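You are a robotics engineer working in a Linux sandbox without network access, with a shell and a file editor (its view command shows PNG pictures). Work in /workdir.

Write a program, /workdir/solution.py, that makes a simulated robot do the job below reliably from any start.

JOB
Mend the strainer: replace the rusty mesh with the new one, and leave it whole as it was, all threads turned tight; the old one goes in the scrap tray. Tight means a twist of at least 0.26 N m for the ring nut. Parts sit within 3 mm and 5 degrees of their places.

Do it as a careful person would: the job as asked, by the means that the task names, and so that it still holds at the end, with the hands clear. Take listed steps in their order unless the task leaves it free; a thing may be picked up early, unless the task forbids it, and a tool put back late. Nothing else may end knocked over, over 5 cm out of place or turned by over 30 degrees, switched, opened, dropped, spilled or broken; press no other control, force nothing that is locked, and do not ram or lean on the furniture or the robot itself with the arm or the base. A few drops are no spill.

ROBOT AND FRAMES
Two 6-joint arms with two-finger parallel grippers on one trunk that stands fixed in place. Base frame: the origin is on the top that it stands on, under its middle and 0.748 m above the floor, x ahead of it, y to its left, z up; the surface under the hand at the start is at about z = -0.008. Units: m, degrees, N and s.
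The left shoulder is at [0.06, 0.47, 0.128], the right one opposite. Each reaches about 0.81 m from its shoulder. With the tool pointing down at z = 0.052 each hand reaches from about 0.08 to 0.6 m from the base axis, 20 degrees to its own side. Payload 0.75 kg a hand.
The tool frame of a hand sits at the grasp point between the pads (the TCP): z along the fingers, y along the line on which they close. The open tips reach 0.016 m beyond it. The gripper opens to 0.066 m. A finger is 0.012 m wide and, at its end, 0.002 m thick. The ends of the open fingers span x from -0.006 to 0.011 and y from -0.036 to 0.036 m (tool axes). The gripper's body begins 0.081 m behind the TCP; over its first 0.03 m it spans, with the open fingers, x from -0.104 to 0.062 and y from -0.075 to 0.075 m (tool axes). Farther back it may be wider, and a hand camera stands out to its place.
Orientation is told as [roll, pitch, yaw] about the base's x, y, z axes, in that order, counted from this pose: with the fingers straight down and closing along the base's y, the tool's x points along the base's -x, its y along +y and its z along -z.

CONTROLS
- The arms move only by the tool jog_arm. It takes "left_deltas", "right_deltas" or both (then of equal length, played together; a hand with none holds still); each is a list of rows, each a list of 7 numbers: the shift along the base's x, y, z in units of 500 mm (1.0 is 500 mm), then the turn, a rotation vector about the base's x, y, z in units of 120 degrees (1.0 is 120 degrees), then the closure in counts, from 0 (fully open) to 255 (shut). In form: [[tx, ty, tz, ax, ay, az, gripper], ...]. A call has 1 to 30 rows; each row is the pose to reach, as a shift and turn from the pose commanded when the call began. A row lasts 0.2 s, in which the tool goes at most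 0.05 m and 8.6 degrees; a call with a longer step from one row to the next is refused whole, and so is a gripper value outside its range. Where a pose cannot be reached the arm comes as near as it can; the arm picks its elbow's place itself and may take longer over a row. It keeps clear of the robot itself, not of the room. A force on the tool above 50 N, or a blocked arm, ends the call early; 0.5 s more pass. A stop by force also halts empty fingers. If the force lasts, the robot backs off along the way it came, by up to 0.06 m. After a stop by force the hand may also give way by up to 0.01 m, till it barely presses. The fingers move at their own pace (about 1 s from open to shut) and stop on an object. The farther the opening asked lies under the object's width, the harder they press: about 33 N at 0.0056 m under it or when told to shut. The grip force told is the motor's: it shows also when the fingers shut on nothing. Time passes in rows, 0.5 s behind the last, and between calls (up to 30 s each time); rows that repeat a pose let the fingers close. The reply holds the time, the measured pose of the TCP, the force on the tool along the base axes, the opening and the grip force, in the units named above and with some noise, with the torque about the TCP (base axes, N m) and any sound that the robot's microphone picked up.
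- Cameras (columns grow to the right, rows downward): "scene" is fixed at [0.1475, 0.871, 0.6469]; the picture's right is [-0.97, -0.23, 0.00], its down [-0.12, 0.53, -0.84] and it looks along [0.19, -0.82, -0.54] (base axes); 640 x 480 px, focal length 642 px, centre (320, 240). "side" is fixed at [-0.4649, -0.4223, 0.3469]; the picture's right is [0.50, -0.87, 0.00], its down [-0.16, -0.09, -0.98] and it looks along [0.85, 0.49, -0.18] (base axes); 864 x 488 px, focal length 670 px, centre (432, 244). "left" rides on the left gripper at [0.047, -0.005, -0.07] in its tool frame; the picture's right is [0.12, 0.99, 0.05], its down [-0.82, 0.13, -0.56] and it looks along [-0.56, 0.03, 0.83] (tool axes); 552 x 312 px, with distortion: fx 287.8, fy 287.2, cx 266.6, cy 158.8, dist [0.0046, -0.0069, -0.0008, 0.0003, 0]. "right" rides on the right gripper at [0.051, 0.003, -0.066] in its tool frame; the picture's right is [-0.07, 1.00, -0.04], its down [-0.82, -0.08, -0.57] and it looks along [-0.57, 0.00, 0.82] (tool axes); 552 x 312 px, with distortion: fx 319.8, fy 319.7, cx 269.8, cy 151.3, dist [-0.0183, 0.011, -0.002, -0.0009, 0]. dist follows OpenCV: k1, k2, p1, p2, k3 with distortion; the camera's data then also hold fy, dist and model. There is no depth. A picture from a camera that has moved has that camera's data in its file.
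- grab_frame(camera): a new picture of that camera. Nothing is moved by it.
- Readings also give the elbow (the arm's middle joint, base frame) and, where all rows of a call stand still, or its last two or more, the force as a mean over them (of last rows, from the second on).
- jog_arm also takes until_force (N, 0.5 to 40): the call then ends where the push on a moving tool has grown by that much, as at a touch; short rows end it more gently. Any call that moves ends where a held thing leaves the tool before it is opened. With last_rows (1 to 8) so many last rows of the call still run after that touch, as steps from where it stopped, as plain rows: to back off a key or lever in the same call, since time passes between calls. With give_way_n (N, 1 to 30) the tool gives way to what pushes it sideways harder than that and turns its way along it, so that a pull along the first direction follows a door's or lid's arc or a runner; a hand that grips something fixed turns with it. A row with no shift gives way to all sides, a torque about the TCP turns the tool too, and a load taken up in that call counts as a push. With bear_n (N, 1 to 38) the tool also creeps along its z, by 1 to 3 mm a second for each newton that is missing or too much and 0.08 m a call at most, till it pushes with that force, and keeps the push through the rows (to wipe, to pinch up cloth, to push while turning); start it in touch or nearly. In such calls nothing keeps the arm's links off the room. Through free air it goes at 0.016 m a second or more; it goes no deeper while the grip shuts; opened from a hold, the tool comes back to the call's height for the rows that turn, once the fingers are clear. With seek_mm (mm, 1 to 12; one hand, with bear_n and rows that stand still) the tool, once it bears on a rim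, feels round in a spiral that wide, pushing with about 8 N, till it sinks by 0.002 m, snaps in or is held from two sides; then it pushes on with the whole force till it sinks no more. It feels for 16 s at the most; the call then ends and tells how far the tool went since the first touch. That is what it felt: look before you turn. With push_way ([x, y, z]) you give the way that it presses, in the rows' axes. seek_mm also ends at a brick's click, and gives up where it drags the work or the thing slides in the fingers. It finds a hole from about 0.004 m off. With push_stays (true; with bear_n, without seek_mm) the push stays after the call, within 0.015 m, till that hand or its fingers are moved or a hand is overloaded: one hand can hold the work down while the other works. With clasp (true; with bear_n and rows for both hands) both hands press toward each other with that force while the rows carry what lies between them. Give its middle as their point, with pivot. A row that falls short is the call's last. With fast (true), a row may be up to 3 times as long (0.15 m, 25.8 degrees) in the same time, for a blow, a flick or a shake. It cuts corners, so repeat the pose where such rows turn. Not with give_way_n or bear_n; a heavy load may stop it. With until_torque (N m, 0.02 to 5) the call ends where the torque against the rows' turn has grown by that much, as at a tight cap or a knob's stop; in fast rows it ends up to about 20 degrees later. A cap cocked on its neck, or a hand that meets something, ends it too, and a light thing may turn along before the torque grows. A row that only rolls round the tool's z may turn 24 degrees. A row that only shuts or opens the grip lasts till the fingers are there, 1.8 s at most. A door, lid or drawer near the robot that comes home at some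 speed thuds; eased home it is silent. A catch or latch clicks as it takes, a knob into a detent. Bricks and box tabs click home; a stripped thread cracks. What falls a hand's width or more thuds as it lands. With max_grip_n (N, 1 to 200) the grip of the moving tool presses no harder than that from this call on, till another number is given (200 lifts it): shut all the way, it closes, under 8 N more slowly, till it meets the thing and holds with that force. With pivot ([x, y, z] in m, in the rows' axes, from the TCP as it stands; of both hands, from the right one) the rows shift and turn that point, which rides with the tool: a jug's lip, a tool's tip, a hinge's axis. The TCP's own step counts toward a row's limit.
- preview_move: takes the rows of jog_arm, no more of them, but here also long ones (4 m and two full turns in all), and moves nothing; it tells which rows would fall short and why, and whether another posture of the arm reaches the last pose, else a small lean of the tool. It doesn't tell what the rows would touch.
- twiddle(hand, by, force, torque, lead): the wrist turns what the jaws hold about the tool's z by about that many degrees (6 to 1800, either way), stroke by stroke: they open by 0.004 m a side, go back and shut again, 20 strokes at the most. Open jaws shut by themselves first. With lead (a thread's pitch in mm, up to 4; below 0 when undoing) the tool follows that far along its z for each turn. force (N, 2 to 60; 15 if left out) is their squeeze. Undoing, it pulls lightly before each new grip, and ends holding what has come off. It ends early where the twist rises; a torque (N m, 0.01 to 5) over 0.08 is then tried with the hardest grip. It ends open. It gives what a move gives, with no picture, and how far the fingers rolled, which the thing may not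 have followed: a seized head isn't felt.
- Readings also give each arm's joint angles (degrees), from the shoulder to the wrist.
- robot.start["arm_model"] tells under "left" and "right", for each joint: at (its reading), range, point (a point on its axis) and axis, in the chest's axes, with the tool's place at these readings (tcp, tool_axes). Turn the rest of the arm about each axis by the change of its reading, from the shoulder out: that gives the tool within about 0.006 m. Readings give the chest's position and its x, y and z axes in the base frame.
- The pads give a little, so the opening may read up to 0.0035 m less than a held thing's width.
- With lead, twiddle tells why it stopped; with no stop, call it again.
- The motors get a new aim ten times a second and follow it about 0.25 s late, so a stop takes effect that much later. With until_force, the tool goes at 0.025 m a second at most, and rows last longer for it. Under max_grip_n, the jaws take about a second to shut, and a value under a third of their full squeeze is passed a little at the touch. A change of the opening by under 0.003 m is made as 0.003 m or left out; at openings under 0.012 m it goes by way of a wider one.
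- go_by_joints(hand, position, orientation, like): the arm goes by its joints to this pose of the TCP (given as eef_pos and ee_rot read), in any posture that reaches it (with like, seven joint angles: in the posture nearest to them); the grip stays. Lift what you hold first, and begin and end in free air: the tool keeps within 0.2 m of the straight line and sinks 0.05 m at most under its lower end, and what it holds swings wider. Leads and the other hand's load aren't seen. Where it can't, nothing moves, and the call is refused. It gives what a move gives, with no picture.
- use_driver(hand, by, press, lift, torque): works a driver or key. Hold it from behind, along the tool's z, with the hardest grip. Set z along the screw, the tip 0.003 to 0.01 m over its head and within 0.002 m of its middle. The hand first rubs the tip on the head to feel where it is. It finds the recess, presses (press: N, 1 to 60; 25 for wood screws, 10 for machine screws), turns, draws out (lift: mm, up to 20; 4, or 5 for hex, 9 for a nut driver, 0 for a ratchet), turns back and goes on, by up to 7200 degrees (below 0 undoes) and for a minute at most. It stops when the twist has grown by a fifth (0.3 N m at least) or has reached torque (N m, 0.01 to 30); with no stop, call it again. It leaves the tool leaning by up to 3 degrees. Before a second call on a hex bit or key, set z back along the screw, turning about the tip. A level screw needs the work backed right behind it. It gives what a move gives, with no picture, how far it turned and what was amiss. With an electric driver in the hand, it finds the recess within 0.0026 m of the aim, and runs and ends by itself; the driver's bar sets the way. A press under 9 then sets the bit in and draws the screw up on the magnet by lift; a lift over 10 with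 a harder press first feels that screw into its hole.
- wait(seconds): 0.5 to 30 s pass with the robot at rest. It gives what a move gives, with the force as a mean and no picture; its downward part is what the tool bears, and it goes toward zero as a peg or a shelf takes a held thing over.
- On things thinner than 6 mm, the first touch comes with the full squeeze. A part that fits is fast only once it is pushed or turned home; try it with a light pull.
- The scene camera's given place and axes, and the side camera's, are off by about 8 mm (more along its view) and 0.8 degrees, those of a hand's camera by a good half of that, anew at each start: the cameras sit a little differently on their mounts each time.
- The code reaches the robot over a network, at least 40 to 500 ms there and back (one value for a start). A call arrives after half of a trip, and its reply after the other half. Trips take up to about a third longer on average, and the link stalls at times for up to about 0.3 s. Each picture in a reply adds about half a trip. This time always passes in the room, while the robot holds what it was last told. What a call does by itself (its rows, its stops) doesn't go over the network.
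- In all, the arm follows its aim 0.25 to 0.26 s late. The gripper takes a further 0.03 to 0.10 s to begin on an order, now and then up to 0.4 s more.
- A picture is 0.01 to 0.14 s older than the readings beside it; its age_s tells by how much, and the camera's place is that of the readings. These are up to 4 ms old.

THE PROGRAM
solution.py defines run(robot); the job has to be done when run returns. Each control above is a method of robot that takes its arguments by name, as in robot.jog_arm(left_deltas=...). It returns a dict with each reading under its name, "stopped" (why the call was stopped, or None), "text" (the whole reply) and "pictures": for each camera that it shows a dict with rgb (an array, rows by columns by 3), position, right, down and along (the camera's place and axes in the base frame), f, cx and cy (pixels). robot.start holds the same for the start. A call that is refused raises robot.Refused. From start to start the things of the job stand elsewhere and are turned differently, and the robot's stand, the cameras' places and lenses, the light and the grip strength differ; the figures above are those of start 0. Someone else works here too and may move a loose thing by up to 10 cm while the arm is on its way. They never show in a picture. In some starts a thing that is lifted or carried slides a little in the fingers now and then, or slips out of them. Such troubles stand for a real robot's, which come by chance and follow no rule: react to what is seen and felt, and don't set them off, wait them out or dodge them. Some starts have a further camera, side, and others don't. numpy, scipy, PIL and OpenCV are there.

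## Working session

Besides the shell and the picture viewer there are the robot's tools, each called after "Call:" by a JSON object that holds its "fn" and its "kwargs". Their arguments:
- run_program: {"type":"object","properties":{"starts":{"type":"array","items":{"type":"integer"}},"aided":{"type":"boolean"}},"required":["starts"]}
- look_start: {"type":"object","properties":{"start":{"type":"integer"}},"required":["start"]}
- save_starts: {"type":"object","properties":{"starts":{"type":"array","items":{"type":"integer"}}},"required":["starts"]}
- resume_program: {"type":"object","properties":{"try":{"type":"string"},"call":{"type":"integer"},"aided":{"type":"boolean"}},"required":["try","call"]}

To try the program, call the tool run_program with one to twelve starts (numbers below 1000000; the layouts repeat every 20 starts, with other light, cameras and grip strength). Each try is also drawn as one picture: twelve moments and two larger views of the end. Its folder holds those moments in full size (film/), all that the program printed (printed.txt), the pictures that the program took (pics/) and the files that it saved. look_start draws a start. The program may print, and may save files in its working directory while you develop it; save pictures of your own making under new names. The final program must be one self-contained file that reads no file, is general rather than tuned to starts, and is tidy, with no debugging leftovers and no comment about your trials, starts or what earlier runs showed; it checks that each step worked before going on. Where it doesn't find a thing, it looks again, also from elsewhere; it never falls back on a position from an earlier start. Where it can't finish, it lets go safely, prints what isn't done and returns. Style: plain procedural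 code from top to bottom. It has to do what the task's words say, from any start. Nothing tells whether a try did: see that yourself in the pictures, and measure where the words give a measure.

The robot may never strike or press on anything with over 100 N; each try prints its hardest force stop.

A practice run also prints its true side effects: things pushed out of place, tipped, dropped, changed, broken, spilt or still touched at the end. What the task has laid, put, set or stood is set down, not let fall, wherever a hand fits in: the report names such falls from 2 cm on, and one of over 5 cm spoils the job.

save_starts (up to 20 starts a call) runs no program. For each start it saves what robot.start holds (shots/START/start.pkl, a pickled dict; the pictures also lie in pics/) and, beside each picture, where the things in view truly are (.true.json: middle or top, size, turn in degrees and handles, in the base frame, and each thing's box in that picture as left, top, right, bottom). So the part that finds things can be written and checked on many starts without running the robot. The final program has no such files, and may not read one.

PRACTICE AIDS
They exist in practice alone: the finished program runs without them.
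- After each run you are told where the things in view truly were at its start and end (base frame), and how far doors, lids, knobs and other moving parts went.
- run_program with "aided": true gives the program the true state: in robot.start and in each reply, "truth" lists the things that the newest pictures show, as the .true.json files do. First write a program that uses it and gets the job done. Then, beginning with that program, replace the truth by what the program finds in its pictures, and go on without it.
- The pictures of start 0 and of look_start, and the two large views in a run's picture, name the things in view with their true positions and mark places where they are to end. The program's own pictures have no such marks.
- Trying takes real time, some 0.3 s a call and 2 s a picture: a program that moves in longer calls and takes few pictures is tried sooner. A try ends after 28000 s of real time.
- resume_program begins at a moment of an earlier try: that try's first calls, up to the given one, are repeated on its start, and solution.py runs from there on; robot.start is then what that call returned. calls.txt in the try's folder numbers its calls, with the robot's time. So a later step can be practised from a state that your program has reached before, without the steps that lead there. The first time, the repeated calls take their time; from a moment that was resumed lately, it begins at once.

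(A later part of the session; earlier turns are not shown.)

```bash
cd /workdir && ls && wc -l v3/*.py && cat v3/a_motion.py
```

```text
__pycache__
bw.py
dev
ed.py
hd.py
mk.sh
mk2.sh
mk3.py
mont.py
pics
res.py
rg.py
rr.py
runs
see.py
shots
solution.py
st.py
start0
tab.py
tr.py
tw.py
v2
v3
v3_029
v3_033
v3_knoboff
xp
xp_det.py
xp_det2.py
  322 v3/a_motion.py
  333 v3/b_vision.py
   41 v3/c_shapes.py
  120 v3/d_room.py
   56 v3/dbg.py
  268 v3/e_find.py
  272 v3/f_handle.py
  298 v3/g_job.py
   25 v3/pre.py
 1735 total
import types

import cv2
import numpy as np
from scipy.optimize import least_squares
from scipy.spatial.transform import Rotation

# Lengths are in millimetres and angles in degrees throughout.
HANDS = ("left", "right")
OTHER, SIDE = {"left": "right", "right": "left"}, {"left": 1, "right": -1}
JOINTS = [0, 1, 3, 4, 5, 6]
DOWN = np.diag([-1.0, 1.0, -1.0])
UP = np.array([0.0, 0.0, 1.0])
WRIST_REACH = 597.0
WIDE = 66.0

# A joint's aim leads its reading by its sag, and by its friction in the way that it runs.
SAG = np.array([0, -1.2, -0.46, 0, 0, 0])
FRICTION = np.array([0.12, 1.05, 0.32, 0.05, 0.13, 0.12])
STIFFNESS = np.array([750, 4600, 4000, 180, 650, 180])  # N mm for each degree of lead

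S = types.SimpleNamespace()


class Trouble(Exception):
    """A step went wrong."""


# ---------------------------------------------------------------- geometry

def turn(vector):
    return Rotation.from_rotvec(vector, degrees=True).as_matrix()


def turn_of(matrix):
    return Rotation.from_matrix(matrix).as_rotvec(degrees=True)


def about_z(angle):
    return turn([0, 0, angle])


def norm(vector):
    return float(np.linalg.norm(vector))


def wrap(angle, period=360):
    return (angle + period / 2) % period - period / 2


def bearing(vector):
    return float(np.degrees(np.arctan2(vector[1], vector[0])))


def spots_round(middle, circles, first=0.0):
    """Places on level circles (radius, count), each from this bearing on."""
    return [middle + radius * about_z(first + 360 * index / count)[:, 0] for radius, count in circles for index in range(count)]


def turn_onto(a, b):
    """The shortest turn that takes one direction to another."""
    axis = np.cross(a, b)
    return turn(axis * np.degrees(np.arctan2(norm(axis), a @ b)) / max(norm(axis), 1e-9))


def posture(yaw, tilt=0.0):
    """Tool axes: fingers down, tilted forward toward the yaw, with the camera behind them."""
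    return about_z(yaw) @ turn([0, -tilt, 0]) @ DOWN


def yaw_of(R):
    return bearing(R[:, 1]) - 90


# ---------------------------------------------------------------- arm model

def arm_model(start, hand):
    data = start["arm_model"][hand]
    chest = np.array(start["chest position"])
    axes = np.array(data["axis"])[JOINTS]
    return types.SimpleNamespace(
        at=np.array(data["at"])[JOINTS],
        points=(np.array(data["point"])[JOINTS] + chest) * 1000,
        axes=axes / np.linalg.norm(axes, axis=1)[:, None],
        tcp=(np.array(data["tcp"]) + chest) * 1000,
        tool=Rotation.from_matrix(np.array(data["tool_axes"]).T).as_matrix())


def forward(hand, angles):
    """Tool place, tool axes and Jacobian (per radian) at these joint angles."""
    arm = S.arm[hand]
    R, t, axes, points = np.eye(3), np.zeros(3), [], []
    for axis, point, step in zip(arm.axes, arm.points, turn(arm.axes * (angles - arm.at)[:, None])):
        axes.append(R @ axis)
        points.append(R @ point + t)
        t, R = t + R @ (point - step @ point), R @ step
    p = R @ arm.tcp + t
    return p, R @ arm.tool, np.hstack([np.cross(axes, p - np.array(points)), axes]).T


def inverse(hand, p, R, angles):
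    angles = np.array(angles, float)
    weight = np.array([1, 1, 1, 1000, 1000, 1000.0])
    for _ in range(40):
        p0, R0, J = forward(hand, angles)
        error = np.r_[p - p0, np.radians(turn_of(R @ R0.T))] * weight
        if np.abs(error).max() < 0.005:
            break
        J = J * weight[:, None]
        step = np.degrees(np.linalg.solve(J.T @ J + np.eye(6), J.T @ error))
        angles += step * min(1, 15 / max(np.abs(step).max(), 1e-9))
    return angles


def shoulder(hand):
    return S.arm[hand].points[1]


def outward(hand, p):
    return bearing(p - shoulder(hand))


def stretch(hand, p, R=DOWN):
    """Distance from the shoulder to the wrist with the tool at this pose."""
    arm = S.arm[hand]
    length = (arm.tcp - arm.points[4]) @ arm.tool[:, 2]
    return norm(p - length * R[:, 2] - shoulder(hand))


# ---------------------------------------------------------------- readings

def read_pose(hand):
    angles = S.reply[hand + "_ee_rot"]
    return np.array(S.reply[hand + "_eef_pos"]) * 1000, Rotation.from_euler("xyz", angles, degrees=True).as_matrix() @ DOWN


def read_joints(hand):
    return inverse(hand, *read_pose(hand), np.array(S.reply[hand + "_joint angles"])[JOINTS])


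def place(hand):
    return read_pose(hand)[0]


def opening(hand):
    return S.reply[hand + "_width"] * 1000


def support(hand):
    """Upward force on the tool."""
    return S.reply[hand + "_contact_force"][2]


def twist(hand):
    """Torque about the tool's axis, anticlockwise seen from above."""
    return -read_pose(hand)[1][:, 2] @ S.reply[hand + "_ft_torque"]


def wrist(hand):
    """How far the wrist is rolled from its middle, anticlockwise seen from above."""
    angles = read_joints(hand)
    return angles[5] * np.sign(forward(hand, angles)[2][5, 5])


def lean(hand, p):
    """How the hand truly leans from its reading; that swings with the arm."""
    swing = about_z(outward(hand, p))
    return swing @ S.lean[hand] @ swing.T


def as_true(hand, p, R):
    return lean(hand, p) @ R @ about_z(S.skew[hand])


def as_read(hand, p, R):
    return lean(hand, p).T @ R @ about_z(-S.skew[hand])


def tool_axes(hand):
    return as_true(hand, *read_pose(hand))


# ---------------------------------------------------------------- moving

def fell_short():
    return "out of reach" in S.reply["text"]


def lead(hand):
    angles = read_joints(hand)
    return inverse(hand, *S.aim[hand], angles) - angles


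def play(hand, poses):
    """Aim the hand at these poses, one row each, and note how much of each joint's friction is taken up."""
    angles, extra = read_joints(hand), lead(hand)
    for first in range(0, len(poses), 30):
        p0, R0 = S.aim[hand]
        part = poses[first:first + 30]
        rows = [[*((p - p0) / 500).tolist(), *(turn_of(R @ R0.T) / 120).tolist(), S.closure[hand]] for p, R in part]
        S.reply = S.robot.jog_arm(**{hand + "_deltas": rows})
        S.aim[hand] = part[-1]
        if S.reply["stopped"]:
            S.aim[hand] = forward(hand, read_joints(hand) + 0.3 * SAG)[:2]
            raise Trouble("the %s arm was stopped: %s" % (hand, S.reply["stopped"]))
        if fell_short():
            S.aim[hand] = forward(hand, read_joints(hand) + SAG + S.strain[hand])[:2]
            return
    run = read_joints(hand) - angles
    strained = np.clip(S.strain[hand] + lead(hand) - extra, -FRICTION, FRICTION)
    S.strain[hand] = np.where(np.abs(run) > np.maximum(0.07, FRICTION / 4), np.sign(run) * FRICTION, strained)


def glide(hand, p, R, step=30.0):
    """Go straight to a pose (R: true axes), giving each joint the lead that it needs."""
    p = np.array(p, float)
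    R = as_read(hand, p, R)
    if stretch(hand, p, R) > WRIST_REACH:
        raise Trouble("a pose is out of reach")
    p0, R0 = read_pose(hand)
    swing = turn_of(R @ R0.T)
    count = int(max(1, np.ceil(norm(p - p0) / step), np.ceil(norm(swing) / 6)))
    mark = angles = read_joints(hand)
    strain, aims = S.strain[hand], []
    for part in np.arange(1, count + 1) / count:
        before, angles = angles, inverse(hand, p0 + part * (p - p0), turn(part * swing) @ R0, angles)
        runs = np.abs(angles - mark) > 0.12
        strain, mark = np.where(runs, np.sign(angles - mark) * FRICTION, strain), np.where(runs, angles, mark)
        aims += [angles + SAG + strain] if aims else [before + SAG + strain, angles + SAG + strain]
    poses = [S.aim[hand]]
    for aim in aims:
        (pa, Ra), (pb, Rb, _) = poses[-1], forward(hand, aim)
        swing = turn_of(Rb @ Ra.T)
        count = int(max(1, np.ceil(norm(pb - pa) / 48), np.ceil(norm(swing) / 8.3)))
        poses += [(pa + part * (pb - pa), turn(part * swing) @ Ra) for part in np.arange(1, count + 1) / count]
    play(hand, poses[1:] + poses[-1:])
    S.strain[hand] = strain
    S.aim[hand] = forward(hand, read_joints(hand) + 0.88 * lead(hand) + 0.12 * (SAG + strain))[:2]


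def tip(hand):
    """The point that has to be placed, in the tool's axes."""
    return S.held[hand].origin if S.held[hand] else np.zeros(3)


def miss(hand, p, R):
    return place(hand) - p + (tool_axes(hand) - R) @ tip(hand)


def creep(hand, p, R):
    """One short step toward a pose; rather than reverse the sticky shoulder, the tool pitches a little."""
    angles = read_joints(hand)
    run = inverse(hand, p, as_read(hand, p, R), angles) - angles
    _, axes, J = forward(hand, angles)
    pitch = np.linalg.pinv(J) @ np.r_[np.cross(axes @ tip(hand), J[3:, 1]), J[3:, 1]]
    if abs(run[1]) < 0.6 * abs(pitch[1]) and np.sign(run[1]) * S.strain[hand][1] < FRICTION[1] / 2:
        run -= pitch * run[1] / pitch[1]
    uptake = np.where(np.abs(run) > 0.05, np.sign(run) * FRICTION - S.strain[hand], 0)
    play(hand, [forward(hand, angles + lead(hand) + run + uptake)[:2]] * 2)


def settle(hand, p, R, across=0.7, height=1.5):
    """Move until the reading is at the pose."""
    for _ in range(7):
        off, askew = miss(hand, p, R), norm(turn_of(tool_axes(hand) @ R.T))
        if norm(off[:2]) < across and abs(off[2]) < height and askew < 1:
            return
        if norm(off) > 8 or askew > 2.5 or abs(support(hand)) > 6:
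            glide(hand, p, R, 10)
        else:
            creep(hand, p, R)


def nudge(hand, rise=0.0, rows=2):
    """Raise or lower the aim, whatever the tool meets."""
    p, R = S.aim[hand]
    play(hand, [(p + rise * UP, R)] * rows)


def feel(hand, p, R, force, step=2.0):
    """Creep straight down to a place; tells whether this force held the tool up before it."""
    for _ in range(int((place(hand)[2] - p[2]) / step + force + 8)):
        height = place(hand)[2]
        if support(hand) > 5:
            nudge(hand, -max(1.5, (force - support(hand)) / 4))
        else:
            creep(hand, np.r_[p[:2], height - step], R)
        if place(hand)[2] < p[2]:
            return False
        if support(hand) > force + 8 * max(0, height - place(hand)[2] - 0.6):
            break
    return True


def ease(hand):
    """Stop pushing or pulling."""
    for _ in range(5):
        if abs(support(hand) - 1) > 3.5:
            nudge(hand, (support(hand) - 1) / 2.5)


def grip(hand, width):
    S.closure[hand] = int(round(255 * (1 - width / WIDE)))
    nudge(hand)
    return opening(hand)


def rest(hand):
    """Aim the joints at where they are, so that the tool neither pushes nor creeps on."""
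    play(hand, [forward(hand, read_joints(hand) + SAG)[:2]])
    S.strain[hand] = np.zeros(6)


def roll(hand, angle, step=20.0, rise=0.0, press=0.0):
    """Turn the wrist alone, anticlockwise seen from above; first press straight down so many newtons harder."""
    angles = read_joints(hand)
    J = forward(hand, angles)[2]
    start = angles + lead(hand) - press * J[2] / STIFFNESS
    change = np.degrees(np.linalg.pinv(J)[:, 2] * rise)
    change[5] += angle * np.sign(J[5, 5])
    parts = np.linspace(0, 1, 1 + int(max(1, np.ceil(abs(angle) / step))))
    play(hand, [forward(hand, start + part * change)[:2] for part in parts])
```

```bash
cd /workdir && cat v3/g_job.py
```

```text
# ---------------------------------------------------------------- the ring nut

PITCH, RING_WIDTH, RING_LOOSE, STROKE = 2.0, 55, 53.0, 150
TIGHT, FIRM = 0.26, 0.42


def straddle(hand):
    """Lower the open hand over the knob; gives the height that it reads when its palm touches."""
    take_turn(hand)
    grip(hand, WIDE)
    find_head(hand)
    R = head_stance(hand, 180)
    come_over(hand, 180, R)
    hover(hand, 125, R, 1.5)
    hover(hand, 85, R, 0.9)
    if not feel(hand, S.head[hand] + 70 * UP, R, 5, 1.5):
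        raise Trouble("the hand did not meet the knob")
    print("palm", place(hand) - S.head[hand])  # DBG
    return place(hand)[2]


def grip_ring(hand, start, height):
    """Take hold of the ring nut at this height, with the wrist rolled to this angle."""
    for _ in range(3):
        glide(hand, np.r_[place(hand)[:2], height + 7], posture(yaw_of(tool_axes(hand))))
        roll(hand, start - wrist(hand))
        R = posture(yaw_of(tool_axes(hand)))
        sight_head(watch(hand), (3, 3, 1.5, 0.5, 0.5, 6))
        hover(hand, height + 2 - floor(hand), R, 0.9)
        for _ in range(4):
            settle(hand, np.r_[S.head[hand][:2], height], R, 1.1, 0.6)
            rest(hand)
            if abs(place(hand)[2] - height) < 0.8 and norm((place(hand) - S.head[hand])[:2]) < 1.5:
                break
        print("grip", place(hand) - np.r_[S.head[hand][:2], height], S.heading[hand] - S.first_heading)  # DBG
        if abs(grip(hand, RING_WIDTH - 7) - RING_WIDTH) < 3:
            return
        grip(hand, WIDE)
        height -= 0.7
    raise Trouble("the fingers miss the ring nut")


def bear(hand, force):
    """Press on the strainer with this force, which keeps it from turning on the board."""
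    for _ in range(8):
        if abs(force - support(hand)) > 3:
            roll(hand, 0, press=np.clip(force - support(hand), -12, 12))


def turn_ring(hand, angle, step, force):
    """One part of a stroke, in which the hand follows the thread and keeps its push; gives how far it turned."""
    rise, before = min(angle / 360 * PITCH, RING_LOOSE - S.stack["ring"]), wrist(hand)
    roll(hand, angle, step, rise, 0.6 * (force - support(hand)))
    if opening(hand) < RING_WIDTH - 4:
        raise Trouble("the fingers slipped off the ring nut")
    turned = wrist(hand) - before
    S.stack["ring"] = np.clip(S.stack["ring"] + turned / 360 * PITCH, SEATS["ring"], RING_LOOSE)
    return turned


def leave_ring(hand):
    rest(hand)
    grip(hand, WIDE)


def unscrew():
    hand = S.worker
    palm, undone = straddle(hand), 0
    for _ in range(12):
        grip_ring(hand, -STROKE, palm + 3)
        if not undone:
            bear(hand, 25)
            undone = sum(turn_ring(hand, 6, 2, 25) for _ in range(4))
            if twist(hand) < -0.25:
                raise Trouble("the ring nut sticks")
        bear(hand, 8)
        while wrist(hand) < STROKE - 5 and not fell_short():
            undone += turn_ring(hand, min(60, STROKE - wrist(hand)), 15, 8)
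        leave_ring(hand)
        if undone > 1400:
            return
    raise Trouble("the ring nut does not come undone")


def screw():
    """The palm is kept off the knob, so that all the twist that is read goes into the ring nut.
    The twist aimed at is well above the one asked for; that margin shrinks if the head starts to turn along."""
    hand = S.worker
    palm, idle, wanted = straddle(hand), [0.05], FIRM
    for _ in range(18):
        grip_ring(hand, STROKE, palm + 3.3 + 0.6 * (S.stack["ring"] - SEATS["ring"]))
        if wrap(S.heading[hand] - S.first_heading, 180) < -17:
            raise Trouble("the head turns along with the ring nut")
        bear(hand, 8)
        efforts = 0
        while wrist(hand) > -STROKE and place(hand)[2] > palm + 1.6 and efforts < 7 and not fell_short():
            stiff = twist(hand) > np.median(idle) + 0.12
            if stiff or wanted < FIRM:
                efforts += stiff
                bear(hand, 15 + 2 * efforts)
                turn_ring(hand, -1.5, 2, 15 + 2 * efforts)
            elif S.stack["ring"] < SEATS["ring"] + 0.7:
                turn_ring(hand, -4, 4, 10)
            else:
                turn_ring(hand, -min(45, wrist(hand) + STROKE + 5), 15, 8)
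                idle.append(twist(hand))
            if twist(hand) > np.median(idle) + TIGHT:
                nudge(hand, rows=3)
                print("tight", twist(hand), np.median(idle), wanted, place(hand)[2] - palm, support(hand))  # DBG
                if twist(hand) > np.median(idle) + wanted and place(hand)[2] > palm + 1.6:
                    leave_ring(hand)
                    return
                wanted = max(wanted - 0.012, TIGHT + 0.05)
        leave_ring(hand)
    raise Trouble("the ring nut does not get tight")


# ---------------------------------------------------------------- the job

def begin(robot):
    S.robot, S.reply = robot, robot.start
    S.arm = {hand: arm_model(robot.start, hand) for hand in HANDS}
    S.lean = {hand: np.eye(3) for hand in HANDS}
    S.skew, S.closure, S.held = dict.fromkeys(HANDS, 0.0), dict.fromkeys(HANDS, 0), dict.fromkeys(HANDS)
    S.aim = {hand: forward(hand, read_joints(hand) + 0.67 * SAG)[:2] for hand in HANDS}
    S.strain = {hand: np.zeros(6) for hand in HANDS}
    S.white = {hand: white_of(robot.start["pictures"][hand]) for hand in HANDS}
    S.mount, S.told_mount, S.head, S.heading, S.loose, S.last_seen = {}, {}, {}, {}, {}, {}
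    S.tray, S.mirages, S.at_work, S.troubled = None, [], set(HANDS), False
    set_stage(WHOLE)
    for hand in HANDS:
        calibrate(hand, robot.start["pictures"][hand])


def survey():
    for hand in HANDS:
        take_turn(hand)
        find_head(hand)
        square_up(hand)
    S.worker = min(HANDS, key=lambda hand: stretch(hand, S.head[hand]))
    S.first_heading = S.heading[S.worker]
    find_tray("right")
    find_standing("right", "new mesh")


def open_up():
    """Undo the ring nut and set the bowl aside, with the nut and the knob on it."""
    hand = S.worker
    if S.stage == WHOLE:
        unscrew()
        spot = free_spot(hand, "bowl", hand)
        lift_off(hand, "bowl")
        put_down(hand, spot)
    set_aside(hand, hand)


def draw_plug():
    """Draw the plug off and see whether the old mesh has come along with it."""
    take_turn("left")
    if S.stage == PLUGGED:
        lift_off("left", "plug")
    if S.held["left"]:
        stack = S.held["left"].stack
        stack["mesh"] = SEATS["mesh"] - SEATS["plug"]
        travel("left", ready_place("left"), DOWN)
        mesh = {"mesh": stack.pop("mesh")}
        view = watch("left")
        fit = track(view, mesh, *held_pose("left"), (1, 1, 2, 3, 3, 0.01))
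        print("hangs", fit.score, fit.seen)  # DBG
        if fit.score > SEEN:
            stack.update(mesh)
            set_stage(BARE)


def free_old_mesh():
    if S.stage == MESHED:
        take_turn("right")
        lift_off("right", "old mesh")
    elif S.held["left"] and "mesh" in S.held["left"].stack:
        hand_over("left", "old mesh")


def scrap():
    take_turn("right")
    for _ in range(3):
        find_tray("right")
        if S.held["right"]:
            put_down("right", S.tray)
        elif norm((middle_of("old mesh", find_part("right", "old mesh")) - S.tray)[:2]) < 45:
            return
        else:
            take("right", "old mesh")
    raise Trouble("the old mesh has not been seen in the tray")


def fit_part(hand, name):
    """Put a part on the head and see that it sits there; if it sits badly, it is taken off again."""
    kind = PARTS[name]
    take_turn(hand)
    if S.stage < kind.stage:
        if not S.held[hand] or S.held[hand].name != name:
            set_aside(hand, hand)
            take(hand, name, tilt_for(hand, S.head[hand] + (SEATS[kind.shape] + kind.hold + kind.draw) * UP))
        seat(hand, name)
    if name == "bowl":
        S.stack["ring"] = RING_LOOSE
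    view = watch(hand)
    sight_head(view)
    sitting = gauge(view, name) or gauge(find_head(hand), name)
    if not sitting:
        set_stage(kind.stage - 1)
        S.last_seen[name] = S.head[hand]
        raise Trouble("the %s is not on the head" % name)
    if sitting[0] > (3.5 if name == "bowl" else 8) or sitting[1] > 9:
        lift_off(hand, name)
        raise Trouble("the %s sat badly" % name)


def press_plug():
    """Press on the plug's disc with both finger tips until plug and mesh are home."""
    hand = "left"
    R = head_stance(hand, 150)
    for force in (26, 33, 40):
        come_over(hand, 140, R)
        hover(hand, SEATS["plug"] + PARTS["plug"].hold, R, 0.9)
        close_in(hand, "plug", S.head[hand] + SEATS["plug"] * UP, R)
        feel(hand, place(hand) - 15 * UP, tool_axes(hand), force)
        ease(hand)
        grip(hand, PARTS["plug"].gape)
        rise, slant = gauge(hover(hand, 145, R, 2), "plug") or (np.inf, np.inf)
        if rise < 1.5 and slant < 3.2:
            return
    if rise > 3 or slant > 5:
        raise Trouble("the plug does not go home")


def fit_bowl():
    fit_part(S.worker, "bowl")


def clear_hands():
    for hand in HANDS:
        set_aside(hand, hand)
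    take_turn(None)


def recover():
    """After trouble: see what is still held, open the empty hands and rise clear of everything."""
    S.reply = S.robot.wait(seconds=1.5)
    for hand in HANDS:
        if S.held[hand] and opening(hand) < 5:
            lose(hand)
        if hand in S.at_work:
            ease(hand)
            if not S.held[hand]:
                grip(hand, WIDE)
            p, R = place(hand), tool_axes(hand)
            glide(hand, drawn_in(hand, np.r_[p[:2], max(p[2], safe_height(hand, p, p))], R), R, 10)


def attempt(step, *arguments):
    """Do a step, several times over if need be; tells whether it worked."""
    for _ in range(5):
        try:
            if S.troubled:
                recover()
            S.troubled = False
            step(*arguments)
            return True
        except (Trouble, S.robot.Refused) as trouble:
            print("Trouble: %s." % trouble)
            S.troubled = True
    return False


def run(robot):
    begin(robot)
    steps = [
        ("find the parts", survey),
        ("open the strainer", open_up),
        ("draw the plug", draw_plug),
        ("take the old mesh out", free_old_mesh),
        ("put the old mesh in the tray", scrap),
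        ("fit the new mesh", fit_part, "right", "new mesh"),
        ("fit the plug", fit_part, "left", "plug"),
        ("press the plug home", press_plug),
        ("fit the bowl", fit_bowl),
        ("tighten the ring nut", screw),
    ]
    stuck = False
    for text, step, *arguments in steps:
        if stuck or not attempt(step, *arguments):
            print("Not done: %s." % text)
            stuck = stuck or step is not scrap
    if not attempt(clear_hands):
        print("Not done: take the hands clear.")
```

```bash
cd /workdir && cat v3/b_vision.py v3/c_shapes.py
```

```text
# ---------------------------------------------------------------- cameras

def camera_axes(picture):
    return Rotation.from_matrix(np.array([picture["right"], picture["down"], picture["along"]]).T).as_matrix()


def project(picture, points):
    """Pixels of points given in the camera's axes."""
    depth = np.maximum(points[..., 2], 1e-3)
    x, y = points[..., 0] / depth, points[..., 1] / depth
    k1, k2, p1, p2, k3 = picture.get("dist", np.zeros(5))
    r2 = np.minimum(x * x + y * y, 2.5)
    scale = 1 + k1 * r2 + k2 * r2 ** 2 + k3 * r2 ** 3
    x, y = (x * scale + 2 * p1 * x * y + p2 * (r2 + 2 * x * x), y * scale + p1 * (r2 + 2 * y * y) + 2 * p2 * x * y)
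    return np.stack([picture["f"] * x + picture["cx"] - 0.5, picture.get("fy", picture["f"]) * y + picture["cy"] - 0.5], -1)


def profiles(image, pixels, normals, reach):
    """Slope of the image along a short line through each pixel."""
    offsets = np.arange(-reach - 1, reach + 1.01, 0.5)
    spots = (pixels[:, None] + offsets[None, :, None] * normals[:, None]).astype(np.float32)
    values = cv2.remap(image, spots[..., 0], spots[..., 1], cv2.INTER_LINEAR, borderMode=cv2.BORDER_REPLICATE)
    return offsets[2:-2], (values[:, 4:] - values[:, :-4]) / 2


def peaks(offsets, slopes):
    index, rows = np.clip(slopes.argmax(1), 1, len(offsets) - 2), np.arange(len(slopes))
    a, b, c = slopes[rows, index - 1], slopes[rows, index], slopes[rows, index + 1]
    fine = np.clip(0.5 * (a - c) / np.minimum(a - 2 * b + c, -1e-6), -1, 1)
    return offsets[index] + 0.5 * fine, np.where((b >= a) & (b >= c), b, 0)


# Three edges of a finger in the tool's axes, and the part of each that the camera sees.
FINGER_EDGES = np.array([[[-17.96, 4.61, -30], [-0.83, -0.12, 17]],
                         [[-2, 0.01, 15.14], [8, 0.15, 15.44]],
                         [[7.93, 0.94, 17], [17.42, 21.69, -30]]])
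FINGER_SPANS = [np.linspace(0, 0.93, 20), np.linspace(0.25, 0.75, 6), np.linspace(0.05, 0.8, 20)]
FINGER_OUTLINE = np.array([[-27, 7, -55], [-2, -0.3, 16.5], [8.6, -0.3, 16.5], [8.6, 1.5, 16.5],
                           [21, 29, -46], [21, 90, -46], [-27, 90, -55]])


def calibrate(hand, picture):
    """Find how the hand's camera truly sits from the fingers in its picture."""
    p, R = read_pose(hand)
    spot, axes = R.T @ (np.array(picture["position"]) * 1000 - p), R.T @ camera_axes(picture)
    S.told_mount[hand] = spot, axes
    points, tangents = [], []
    for side in (-1, 1):
        for edge, span in zip(FINGER_EDGES, FINGER_SPANS):
            a, b = (edge + [0, opening(hand) / 2, 0]) * [1, side, 1]
            points.append(a + span[:, None] * (b - a))
            tangents.append(np.tile(side * (b - a) / norm(b - a), (len(span), 1)))
    points, tangents = np.vstack(points), np.vstack(tangents)
    image = np.log(cv2.GaussianBlur(picture["rgb"].astype(np.float32).mean(2), (0, 0), 0.7) + 40)

    def seen(x, where):
        return project(picture, (where - spot - x[:3]) @ (turn(x[3:]) @ axes))

    x, spread = np.zeros(6), np.array([4, 4, 4, 0.3, 0.3, 0.3])
    for reach in (30, 25, 18, 12, 8, 4, 3, 2, 2):
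        pixels = seen(x, points)
        along = seen(x, points + 0.1 * tangents) - pixels
        normals = along[:, ::-1] * [1, -1] / np.linalg.norm(along, axis=1)[:, None]
        offset, strength = peaks(*profiles(image, pixels, normals, reach))
        good = (strength > 0.08) & (pixels > 4).all(1) & (pixels < np.array(image.shape[::-1]) - 5).all(1)
        found = pixels + offset[:, None] * normals
        x = least_squares(lambda y: np.r_[((seen(y, points) - found) * normals).sum(1)[good] / max(0.5, reach / 5), y / spread],
                          x, loss="soft_l1").x
    S.mount[hand] = spot + x[:3], turn(x[3:]) @ axes


def tints_of(picture):
    """Red over green, green over blue and lightness, as logarithms."""
    red, green, blue = np.moveaxis(np.log(cv2.GaussianBlur(picture["rgb"].astype(np.float32), (0, 0), 1.5) + 8), 2, 0)
    return np.array([red - green, green - blue, np.minimum(np.minimum(red, green), blue)])


def white_of(picture):
    """The tint of the lightest part of a picture that is not overexposed, which is the white table."""
    tints = tints_of(picture)[:, cv2.dilate(picture["rgb"].max(2), np.ones((5, 5))) < 250]
    return np.median(tints[:, tints[2] >= np.percentile(tints[2], 92)], axis=1)[:, None, None]


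COLOURS = {
    "red": lambda warm, yellow, light: (warm > 0.3) & (yellow < 0.45 * warm),
    "rust": lambda warm, yellow, light: (warm > 0.03) & (warm + yellow > 0.15),
    "blue": lambda warm, yellow, light: yellow < -0.1,
    "white": lambda warm, yellow, light: (np.hypot(warm, yellow) < 0.13) & (light > -1.1),
    "yellow": lambda warm, yellow, light: (yellow > 0.15) & (np.abs(warm - 0.04) < 0.12 + 0.1 * yellow),
    "board": lambda warm, yellow, light: np.hypot(warm + 0.24, yellow - 0.12) < 0.15,
}


def coloured(view, colour):
    return COLOURS[colour](*view.tints) & ~view.hidden


def edge_maps(image):
    """How much of an edge each pixel is, for eight directions of the edge's normal."""
    gx, gy = [cv2.Sobel(image, cv2.CV_32F, *order, scale=1 / 8) for order in ((1, 0), (0, 1))]
    slopes = np.array([np.linalg.norm(gx * np.cos(a) + gy * np.sin(a), axis=2) for a in np.arange(8) * np.pi / 8], np.float32)
    merit = slopes / (slopes + 8)
    return np.array([cv2.GaussianBlur(layer, (0, 0), 1.0) for layer in merit - np.roll(merit, 4, axis=0)])


def lookup(image, pixels, along=None):
    """Values at these pixels, 0 outside the picture; edge maps also need the way that each edge runs."""
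    height, width = image.shape[-2:]
    u, v = np.round(pixels[..., 0]).astype(int), np.round(pixels[..., 1]).astype(int)
    index = np.clip(v, 0, height - 1), np.clip(u, 0, width - 1)
    if along is not None:
        index = np.round(np.arctan2(along[:, 0], -along[:, 1]) * 8 / np.pi).astype(int) % 8, *index
    return image[index] * ((u >= 0) & (u < width) & (v >= 0) & (v < height))


def make_view(hand, picture, width):
    """A hand camera's picture with the camera's place and axes, and where the fingers hide the scene."""
    told_spot, told_axes = S.told_mount[hand]
    spot, axes = S.mount[hand]
    R = camera_axes(picture) @ told_axes.T
    p = np.array(picture["position"]) * 1000 - R @ told_spot
    tool = as_true(hand, p, R)
    fingers = np.zeros(picture["rgb"].shape[:2], np.uint8)
    plain = {key: value for key, value in picture.items() if key != "dist"}
    for side in (-1, 1):
        corners = (FINGER_OUTLINE + [0, width / 2, 0]) * [1, side, 1]
        cv2.fillPoly(fingers, [np.round(project(plain, (corners - spot) @ axes)).astype(np.int32)], 1)
    hidden = cv2.dilate(fingers, np.ones((7, 7)), borderType=cv2.BORDER_CONSTANT, borderValue=1) > 0
    image = np.log(cv2.GaussianBlur(picture["rgb"].astype(np.float32), (0, 0), 0.8) + 50) * 150
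    return types.SimpleNamespace(
        hand=hand, picture=picture, tcp=p, tool=tool, eye=p + tool @ spot, axes=tool @ axes, hidden=hidden,
        image=image, edges=edge_maps(image), tints=tints_of(picture) - S.white[hand])


def look(hand):
    return make_view(hand, S.robot.grab_frame(camera=hand)["pictures"][hand], opening(hand))


def pixels_of(view, points):
    return project(view.picture, (np.asarray(points, float) - view.eye) @ view.axes)


def rays_of(view, pixels):
    picture = view.picture
    matrix = np.array([[picture["f"], 0, picture["cx"]], [0, picture.get("fy", picture["f"]), picture["cy"]], [0, 0, 1.0]])
    flat = cv2.undistortPoints(np.asarray(pixels, float).reshape(-1, 1, 2) + 0.5, matrix,
                               np.array(picture.get("dist", np.zeros(5)), float)).reshape(-1, 2)
    return np.c_[flat, np.ones(len(flat))] @ view.axes.T


def spots_at(view, pixels, height):
    """Where the rays through these pixels meet a level plane."""
    rays = rays_of(view, pixels)
    return view.eye + rays * ((height - view.eye[2]) / np.minimum(rays[:, 2], -1e-3))[:, None]


# ---------------------------------------------------------------- edge models

def rim(radius, z, count=48):
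    angles = np.arange(count) * 2 * np.pi / count
    return (np.c_[radius * np.cos(angles), radius * np.sin(angles), np.full(count, z)],
            np.c_[-np.sin(angles), np.cos(angles), np.zeros(count)])


def segment(a, b, count):
    a, b = np.array(a, float), np.array(b, float)
    return np.linspace(a, b, count + 2)[1:-1], np.tile((b - a) / norm(b - a), (count, 1))


def flanks(radius, z0, z1, eye, count=8):
    """The two outline edges of an upright cylinder."""
    distance = norm(eye[:2])
    if distance < radius * 1.02:
        return []
    angles = np.arctan2(eye[1], eye[0]) + np.array([-1, 1]) * np.arccos(radius / distance)
    return [segment([x, y, z0], [x, y, z1], count) for x, y in zip(radius * np.cos(angles), radius * np.sin(angles))]


def covered(points, eye, solids, margin=0.15):
    """Which points lie behind one of these upright cylinders (radius, bottom, top)."""
    result, way = np.zeros(len(points), bool), eye - points
    way[:, 2] += 1e-9
    for radius, z0, z1 in solids:
        a, b = (z0 + margin - points[:, 2]) / way[:, 2], (z1 - margin - points[:, 2]) / way[:, 2]
        low, high = np.maximum(np.minimum(a, b), 0), np.minimum(np.maximum(a, b), 1)
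        nearest = np.clip(-(points[:, :2] * way[:, :2]).sum(1) / (way[:, :2] ** 2).sum(1), low, high)
        result |= (low < high) & (np.linalg.norm(points[:, :2] + nearest[:, None] * way[:, :2], axis=1) < radius - margin)
    return result


def join(curves):
    return np.vstack([points for points, _ in curves]), np.vstack([tangents for _, tangents in curves])


def head_edges(eye):
    """Foot plate, body and pipe ends of the head; its x runs along the pipes."""
    curves = [rim(26.8, 5.3, 40), *flanks(26.8, 5.3, 40, eye, 4)]
    for side in (-1, 1):
        curves += [segment([-45.5, side * 40, 5.3], [45.5, side * 40, 5.3], 20),
                   segment([side * 54.6, -31, 5.3], [side * 54.6, 31, 5.3], 16)]
    corner, tangents = rim(9.1, 5.3, 16)
    slanted = (np.abs(corner[:, :2]) > 0.1).all(1)
    curves.append((corner[slanted] + np.sign(corner[slanted]) * [45.5, 30.9, 0], tangents[slanted]))
    centre, lay, stand = np.array([0, 0, 24.7]), [1, 2, 0], [2, 0, 1]
    pipe_eye = (eye - centre)[lay]
    corners = np.radians(60 * np.arange(7))
    corners = np.c_[17 * np.cos(corners), 17 * np.sin(corners), np.zeros(7)]
    pipes = []
    for side in (-1, 1):
        pipes += [*flanks(12.75, side * 28, side * 40.6, pipe_eye, 4), *flanks(10.4, side * 52, side * 66, pipe_eye, 4),
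                  rim(10.1, side * 66, 24)]
        for a, b in zip(corners, corners[1:]):
            pipes += [segment(a + side * 40.6 * UP, a + side * 52 * UP, 3),
                      *[segment(a + side * x * UP, b + side * x * UP, 4) for x in (40.6, 52)]]
    points, tangents = join(curves + [(p[:, stand] + centre, t[:, stand]) for p, t in pipes])
    solids = [(12.75, -40.6, 40.6), (10.1, -66, 66), (14.7, 40.6, 52), (14.7, -52, -40.6)]
    keep = ~covered((points - centre)[:, lay], pipe_eye, solids, 0.05) & ~covered(points, eye, [(26.8, 5.3, 45)])
    return points[keep], tangents[keep]


def edges_of(stack, eye):
    """Visible edges of parts stacked on one axis, given as {name: height of its foot}."""
    curves, solids = [], []
    for name, foot in stack.items():
        shape = SHAPES[name]
        if name == "head":
            curves.append(head_edges(eye))
        curves += [rim(radius, foot + z, count) for radius, z, count in shape["rims"]]
        for radius, z0, z1, count in shape["flanks"]:
            curves += flanks(radius, foot + z0, foot + z1, eye, count)
        solids += [(radius, foot + z0, foot + z1) for radius, z0, z1 in shape["solids"]]
    points, tangents = join(curves)
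    keep = ~covered(points, eye, solids)
    keep[0] |= not keep.any()
    return points[keep], tangents[keep]


def outline(view, stack, origin, axes):
    """A placed stack's edge points, their pixels and the way that each edge runs in the picture."""
    points, tangents = edges_of(stack, (view.eye - origin) @ axes)
    points = points @ axes.T + origin
    pixels = pixels_of(view, points)
    along = pixels_of(view, points + 0.05 * tangents @ axes.T) - pixels
    return points, pixels, along / (np.linalg.norm(along, axis=1)[:, None] + 1e-12)


def sides_of(view, pixels, origin, axes):
    """Weights that average an outline's points over each of its four sides."""
    a, b = pixels_of(view, [origin, origin + axes[:, 2]])
    offsets = pixels - (pixels.min(0) + pixels.max(0)) / 2
    angles = np.degrees(np.arctan2(offsets[:, 1], offsets[:, 0])) - bearing(b - a)
    member = (np.round(angles / 90) % 4)[:, None] == np.arange(4)
    return member / np.maximum(member.sum(0), 1)


def judge(view, stack, origin, axes):
    """A placed stack with scores for how well the picture bears it out, in all and on its weakest side."""
    _, pixels, along = outline(view, stack, origin, axes)
    seen = lookup(~view.hidden, pixels)
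    merit = lookup(view.edges, pixels, along) * seen
    return types.SimpleNamespace(origin=origin, axes=axes, seen=seen.mean(), score=merit.sum() / max(seen.sum(), 0.3 * len(seen)),
                                 weakest=(merit @ sides_of(view, pixels, origin, axes)).min())


def best(fits):
    return max(fits, key=lambda fit: fit.score, default=None)


def clearest(fits):
    return max(fits, key=lambda fit: fit.score + fit.weakest + fit.seen / 5, default=None)


def track(view, stack, origin, axes, spread, pivot=0.0):
    """Fit a stack's edges to the picture, from a guess with this spread (shift and turn, in the stack's axes)."""
    spread, centre = np.array(spread, float), pivot * UP

    def pose(x):
        R = axes @ turn(x[3:])
        return origin + axes @ (centre + x[:3]) - R @ centre, R

    def measure(x, reach):
        p, R = pose(x)
        points, pixels, along = outline(view, stack, p, R)
        keep = lookup(~view.hidden, pixels)
        keep[0] |= not keep.any()
        points, pixels, along = (points[keep] - p) @ R, pixels[keep], along[keep]
        normals = along[:, ::-1] * [1, -1]
        lines = [profiles(view.image, pixels + side * along, normals, reach) for side in (-1.2, 0, 1.2)]
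        moved = [pixels_of(view, points @ R.T + p) for p, R in map(pose, x + np.eye(6) / 100)]
        return lines[0][0], np.linalg.norm(sum(slopes for _, slopes in lines) / 3, axis=2), ((moved - pixels) * normals).sum(2).T * 100

    offsets, slopes, J = measure(np.zeros(6), 45)
    merit = slopes / (slopes + 12)
    merit -= cv2.blur(merit, (25, 1))
    random, trials, rows = np.random.default_rng(0), np.zeros((1, 6)), np.arange(len(J))
    for count, blur, scale in ((6000, 5, 1), (3000, 3.6, 0.4), (2000, 2.4, 0.16), (1500, 1.6, 0.064)):
        soft = cv2.GaussianBlur(merit, (0, 1), sigmaX=blur, sigmaY=0.01)
        trials = trials[random.integers(len(trials), size=count)] + random.normal(size=(count, 6)) * spread * scale
        index = np.clip(np.round((trials @ J.T - offsets[0]) * 2).astype(int), 0, len(offsets) - 1)
        score = soft[rows, index].mean(1) - 0.001 * ((trials / spread) ** 2).sum(1)
        trials = trials[np.argsort(-score)[:count // 100]]
    x = trials[0]
    for reach in (3, 2.5, 2, 1.5):
        offsets, slopes, J = measure(x, reach)
        offset, strength = peaks(offsets, slopes)
        step, scale = np.zeros(6), reach / 4
        for _ in range(4):
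            miss = J @ step - offset
            weight = (strength > 4) * strength / (strength + 8) / (scale ** 2 + miss ** 2) / 2
            step -= np.linalg.solve(J.T @ (J * weight[:, None]) + np.diag(spread ** -2), J.T @ (weight * miss) + (x + step) / spread ** 2)
        x = x + step
    return judge(view, stack, *pose(x))


def scan(view, stack, origin, axes, reach, plane=np.eye(3)[:, :2]):
    """Score the places of a stack on a plane round a guess; gives (score, origin, axes) for each tile of it."""
    edges, results = view.edges * ~view.hidden, []
    tile = float(np.clip(norm(origin - view.eye) / 6, 20, 45))
    count = int(np.ceil(reach / tile - 0.5))
    for shift in tile * (np.argwhere(np.ones((2 * count + 1,) * 2)) - count):
        p = origin + plane @ shift
        distance = (p - view.eye) @ view.axes[:, 2]
        if norm(shift) > reach + tile / 2 or not 40 < distance < 520 or norm((p - view.eye) @ view.axes[:, :2] * [1, 1.5]) > 1.5 * distance:
            continue
        points, pixels, along = outline(view, stack, p, axes)
        side = int(np.clip(tile * view.picture["f"] / distance / 1.5, 4, 40))
        steps = (np.argwhere(np.ones((side, side))) + 0.5) / side - 0.5
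        J = np.array([pixels_of(view, points + way * tile / 2) - pixels_of(view, points - way * tile / 2) for way in plane.T])
        sides = lookup(edges, pixels + np.tensordot(steps, J, 1), along) @ sides_of(view, pixels, p, axes)
        score = sides.mean(1) + sides.min(1)
        results.append((float(score.max()), p + tile * plane @ steps[score.argmax()], axes))
    return results

# Each part as rims (radius, height, points), flanks (radius, from, to, points) and opaque cylinders, from its foot up.
SHAPES = {
    "head": dict(rims=[], flanks=[], solids=[(22.5, 40, 56)]),
    "neck": dict(rims=[(20.1, 56.2, 48), (22.9, 56.4, 48), (26.8, 41.2, 40)], flanks=[], solids=[]),
    "post": dict(rims=[(6.7, 60.4, 24)], flanks=[], solids=[(8.2, 46, 58.5)]),
    "mesh": dict(rims=[(12.5, 54.5, 36), (8.6, 54, 28), (12.5, 0.4, 36), (8.6, 1, 28)], flanks=[(12.5, 0, 55, 12)], solids=[(12.4, 1, 54)]),
    "plug": dict(rims=[(14.3, 10.8, 48), (6.5, 22.8, 16)], flanks=[], solids=[(14.3, 8, 10.8), (6.5, 10.8, 22.8)]),
    "bowl": dict(rims=[(9.1, 83.7, 36), (5.1, 94.2, 20), (3.7, 95.7, 20)], flanks=[(5.2, 85, 94, 5)],
                 solids=[(9.1, 79.6, 83.7), (5, 83.7, 94.2), (17, 10, 76)]),
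    "ring": dict(rims=[(28.4, 19.2, 72), (20.6, 19.2, 48), (28.4, 0.3, 48)], flanks=[], solids=[(28.4, 0.3, 19.2)]),
    "knob": dict(rims=[(24.1, 12.1, 48), (21.6, 16.2, 48), (24.1, -0.5, 48)], flanks=[(24.1, 0, 12, 4)],
                 solids=[(24.1, -0.5, 12.1), (21.6, 12.1, 16.2)]),
}
SEATS = {"head": 0, "neck": 0, "post": 0, "mesh": 46, "plug": 93, "bowl": 50, "ring": 46.8, "knob": 134}

# What shows on the head as it is built up.
BARE, MESHED, PLUGGED, WHOLE = range(4)
STAGES = [("neck", "post"), ("neck", "mesh"), ("neck", "mesh", "plug"), ("ring", "bowl", "knob")]


def set_stage(stage):
    S.stage, S.stack = stage, {name: SEATS[name] for name in ("head", *STAGES[stage])}


def part(shape, stage, colour, patch, radius, height, hold, width, gape, draw, gates, push, stack=None, carried=None):
    """stage: what it makes of the head; patch: circles (radius, height) on which its colour shows; hold: height of the grip;
    width, gape: openings that hold it and pass it; draw: lift that frees it from the head;
    gates: tight places on its way down (height over its seat before and behind, sideways play);
    push: force that takes it home; stack, carried: what belongs to it when it stands and when it hangs."""
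    stack, carried = stack or {shape: 0}, carried or {shape: 0}
    return types.SimpleNamespace(**locals())


PARTS = {
    "bowl": part("bowl", WHOLE, "red", [(17, 100)], 29, 100, 43, 38, WIDE, 83, [(60, 48, 2.5), (18, 4, 1.5)], 14,
                 {"bowl": 0, "ring": 0, "knob": 84}, {"bowl": 0, "ring": -3, "knob": 84}),
    "plug": part("plug", PLUGGED, "blue", [(9, 7), (9, 13)], 15, 23, 33, 13.6, 40, 30, [(14, 7.5, 1)], 24),
    "old mesh": part("mesh", MESHED, "rust", [(8, 16), (8, 33)], 13, 55, 40, 23.4, 48, 30, [(19, 6, 1)], 8),
    "new mesh": part("mesh", MESHED, "white", [(8, 25), (10.6, 54)], 13, 55, 40, 23.4, 48, 30, [(19, 6, 1)], 8),
}
```

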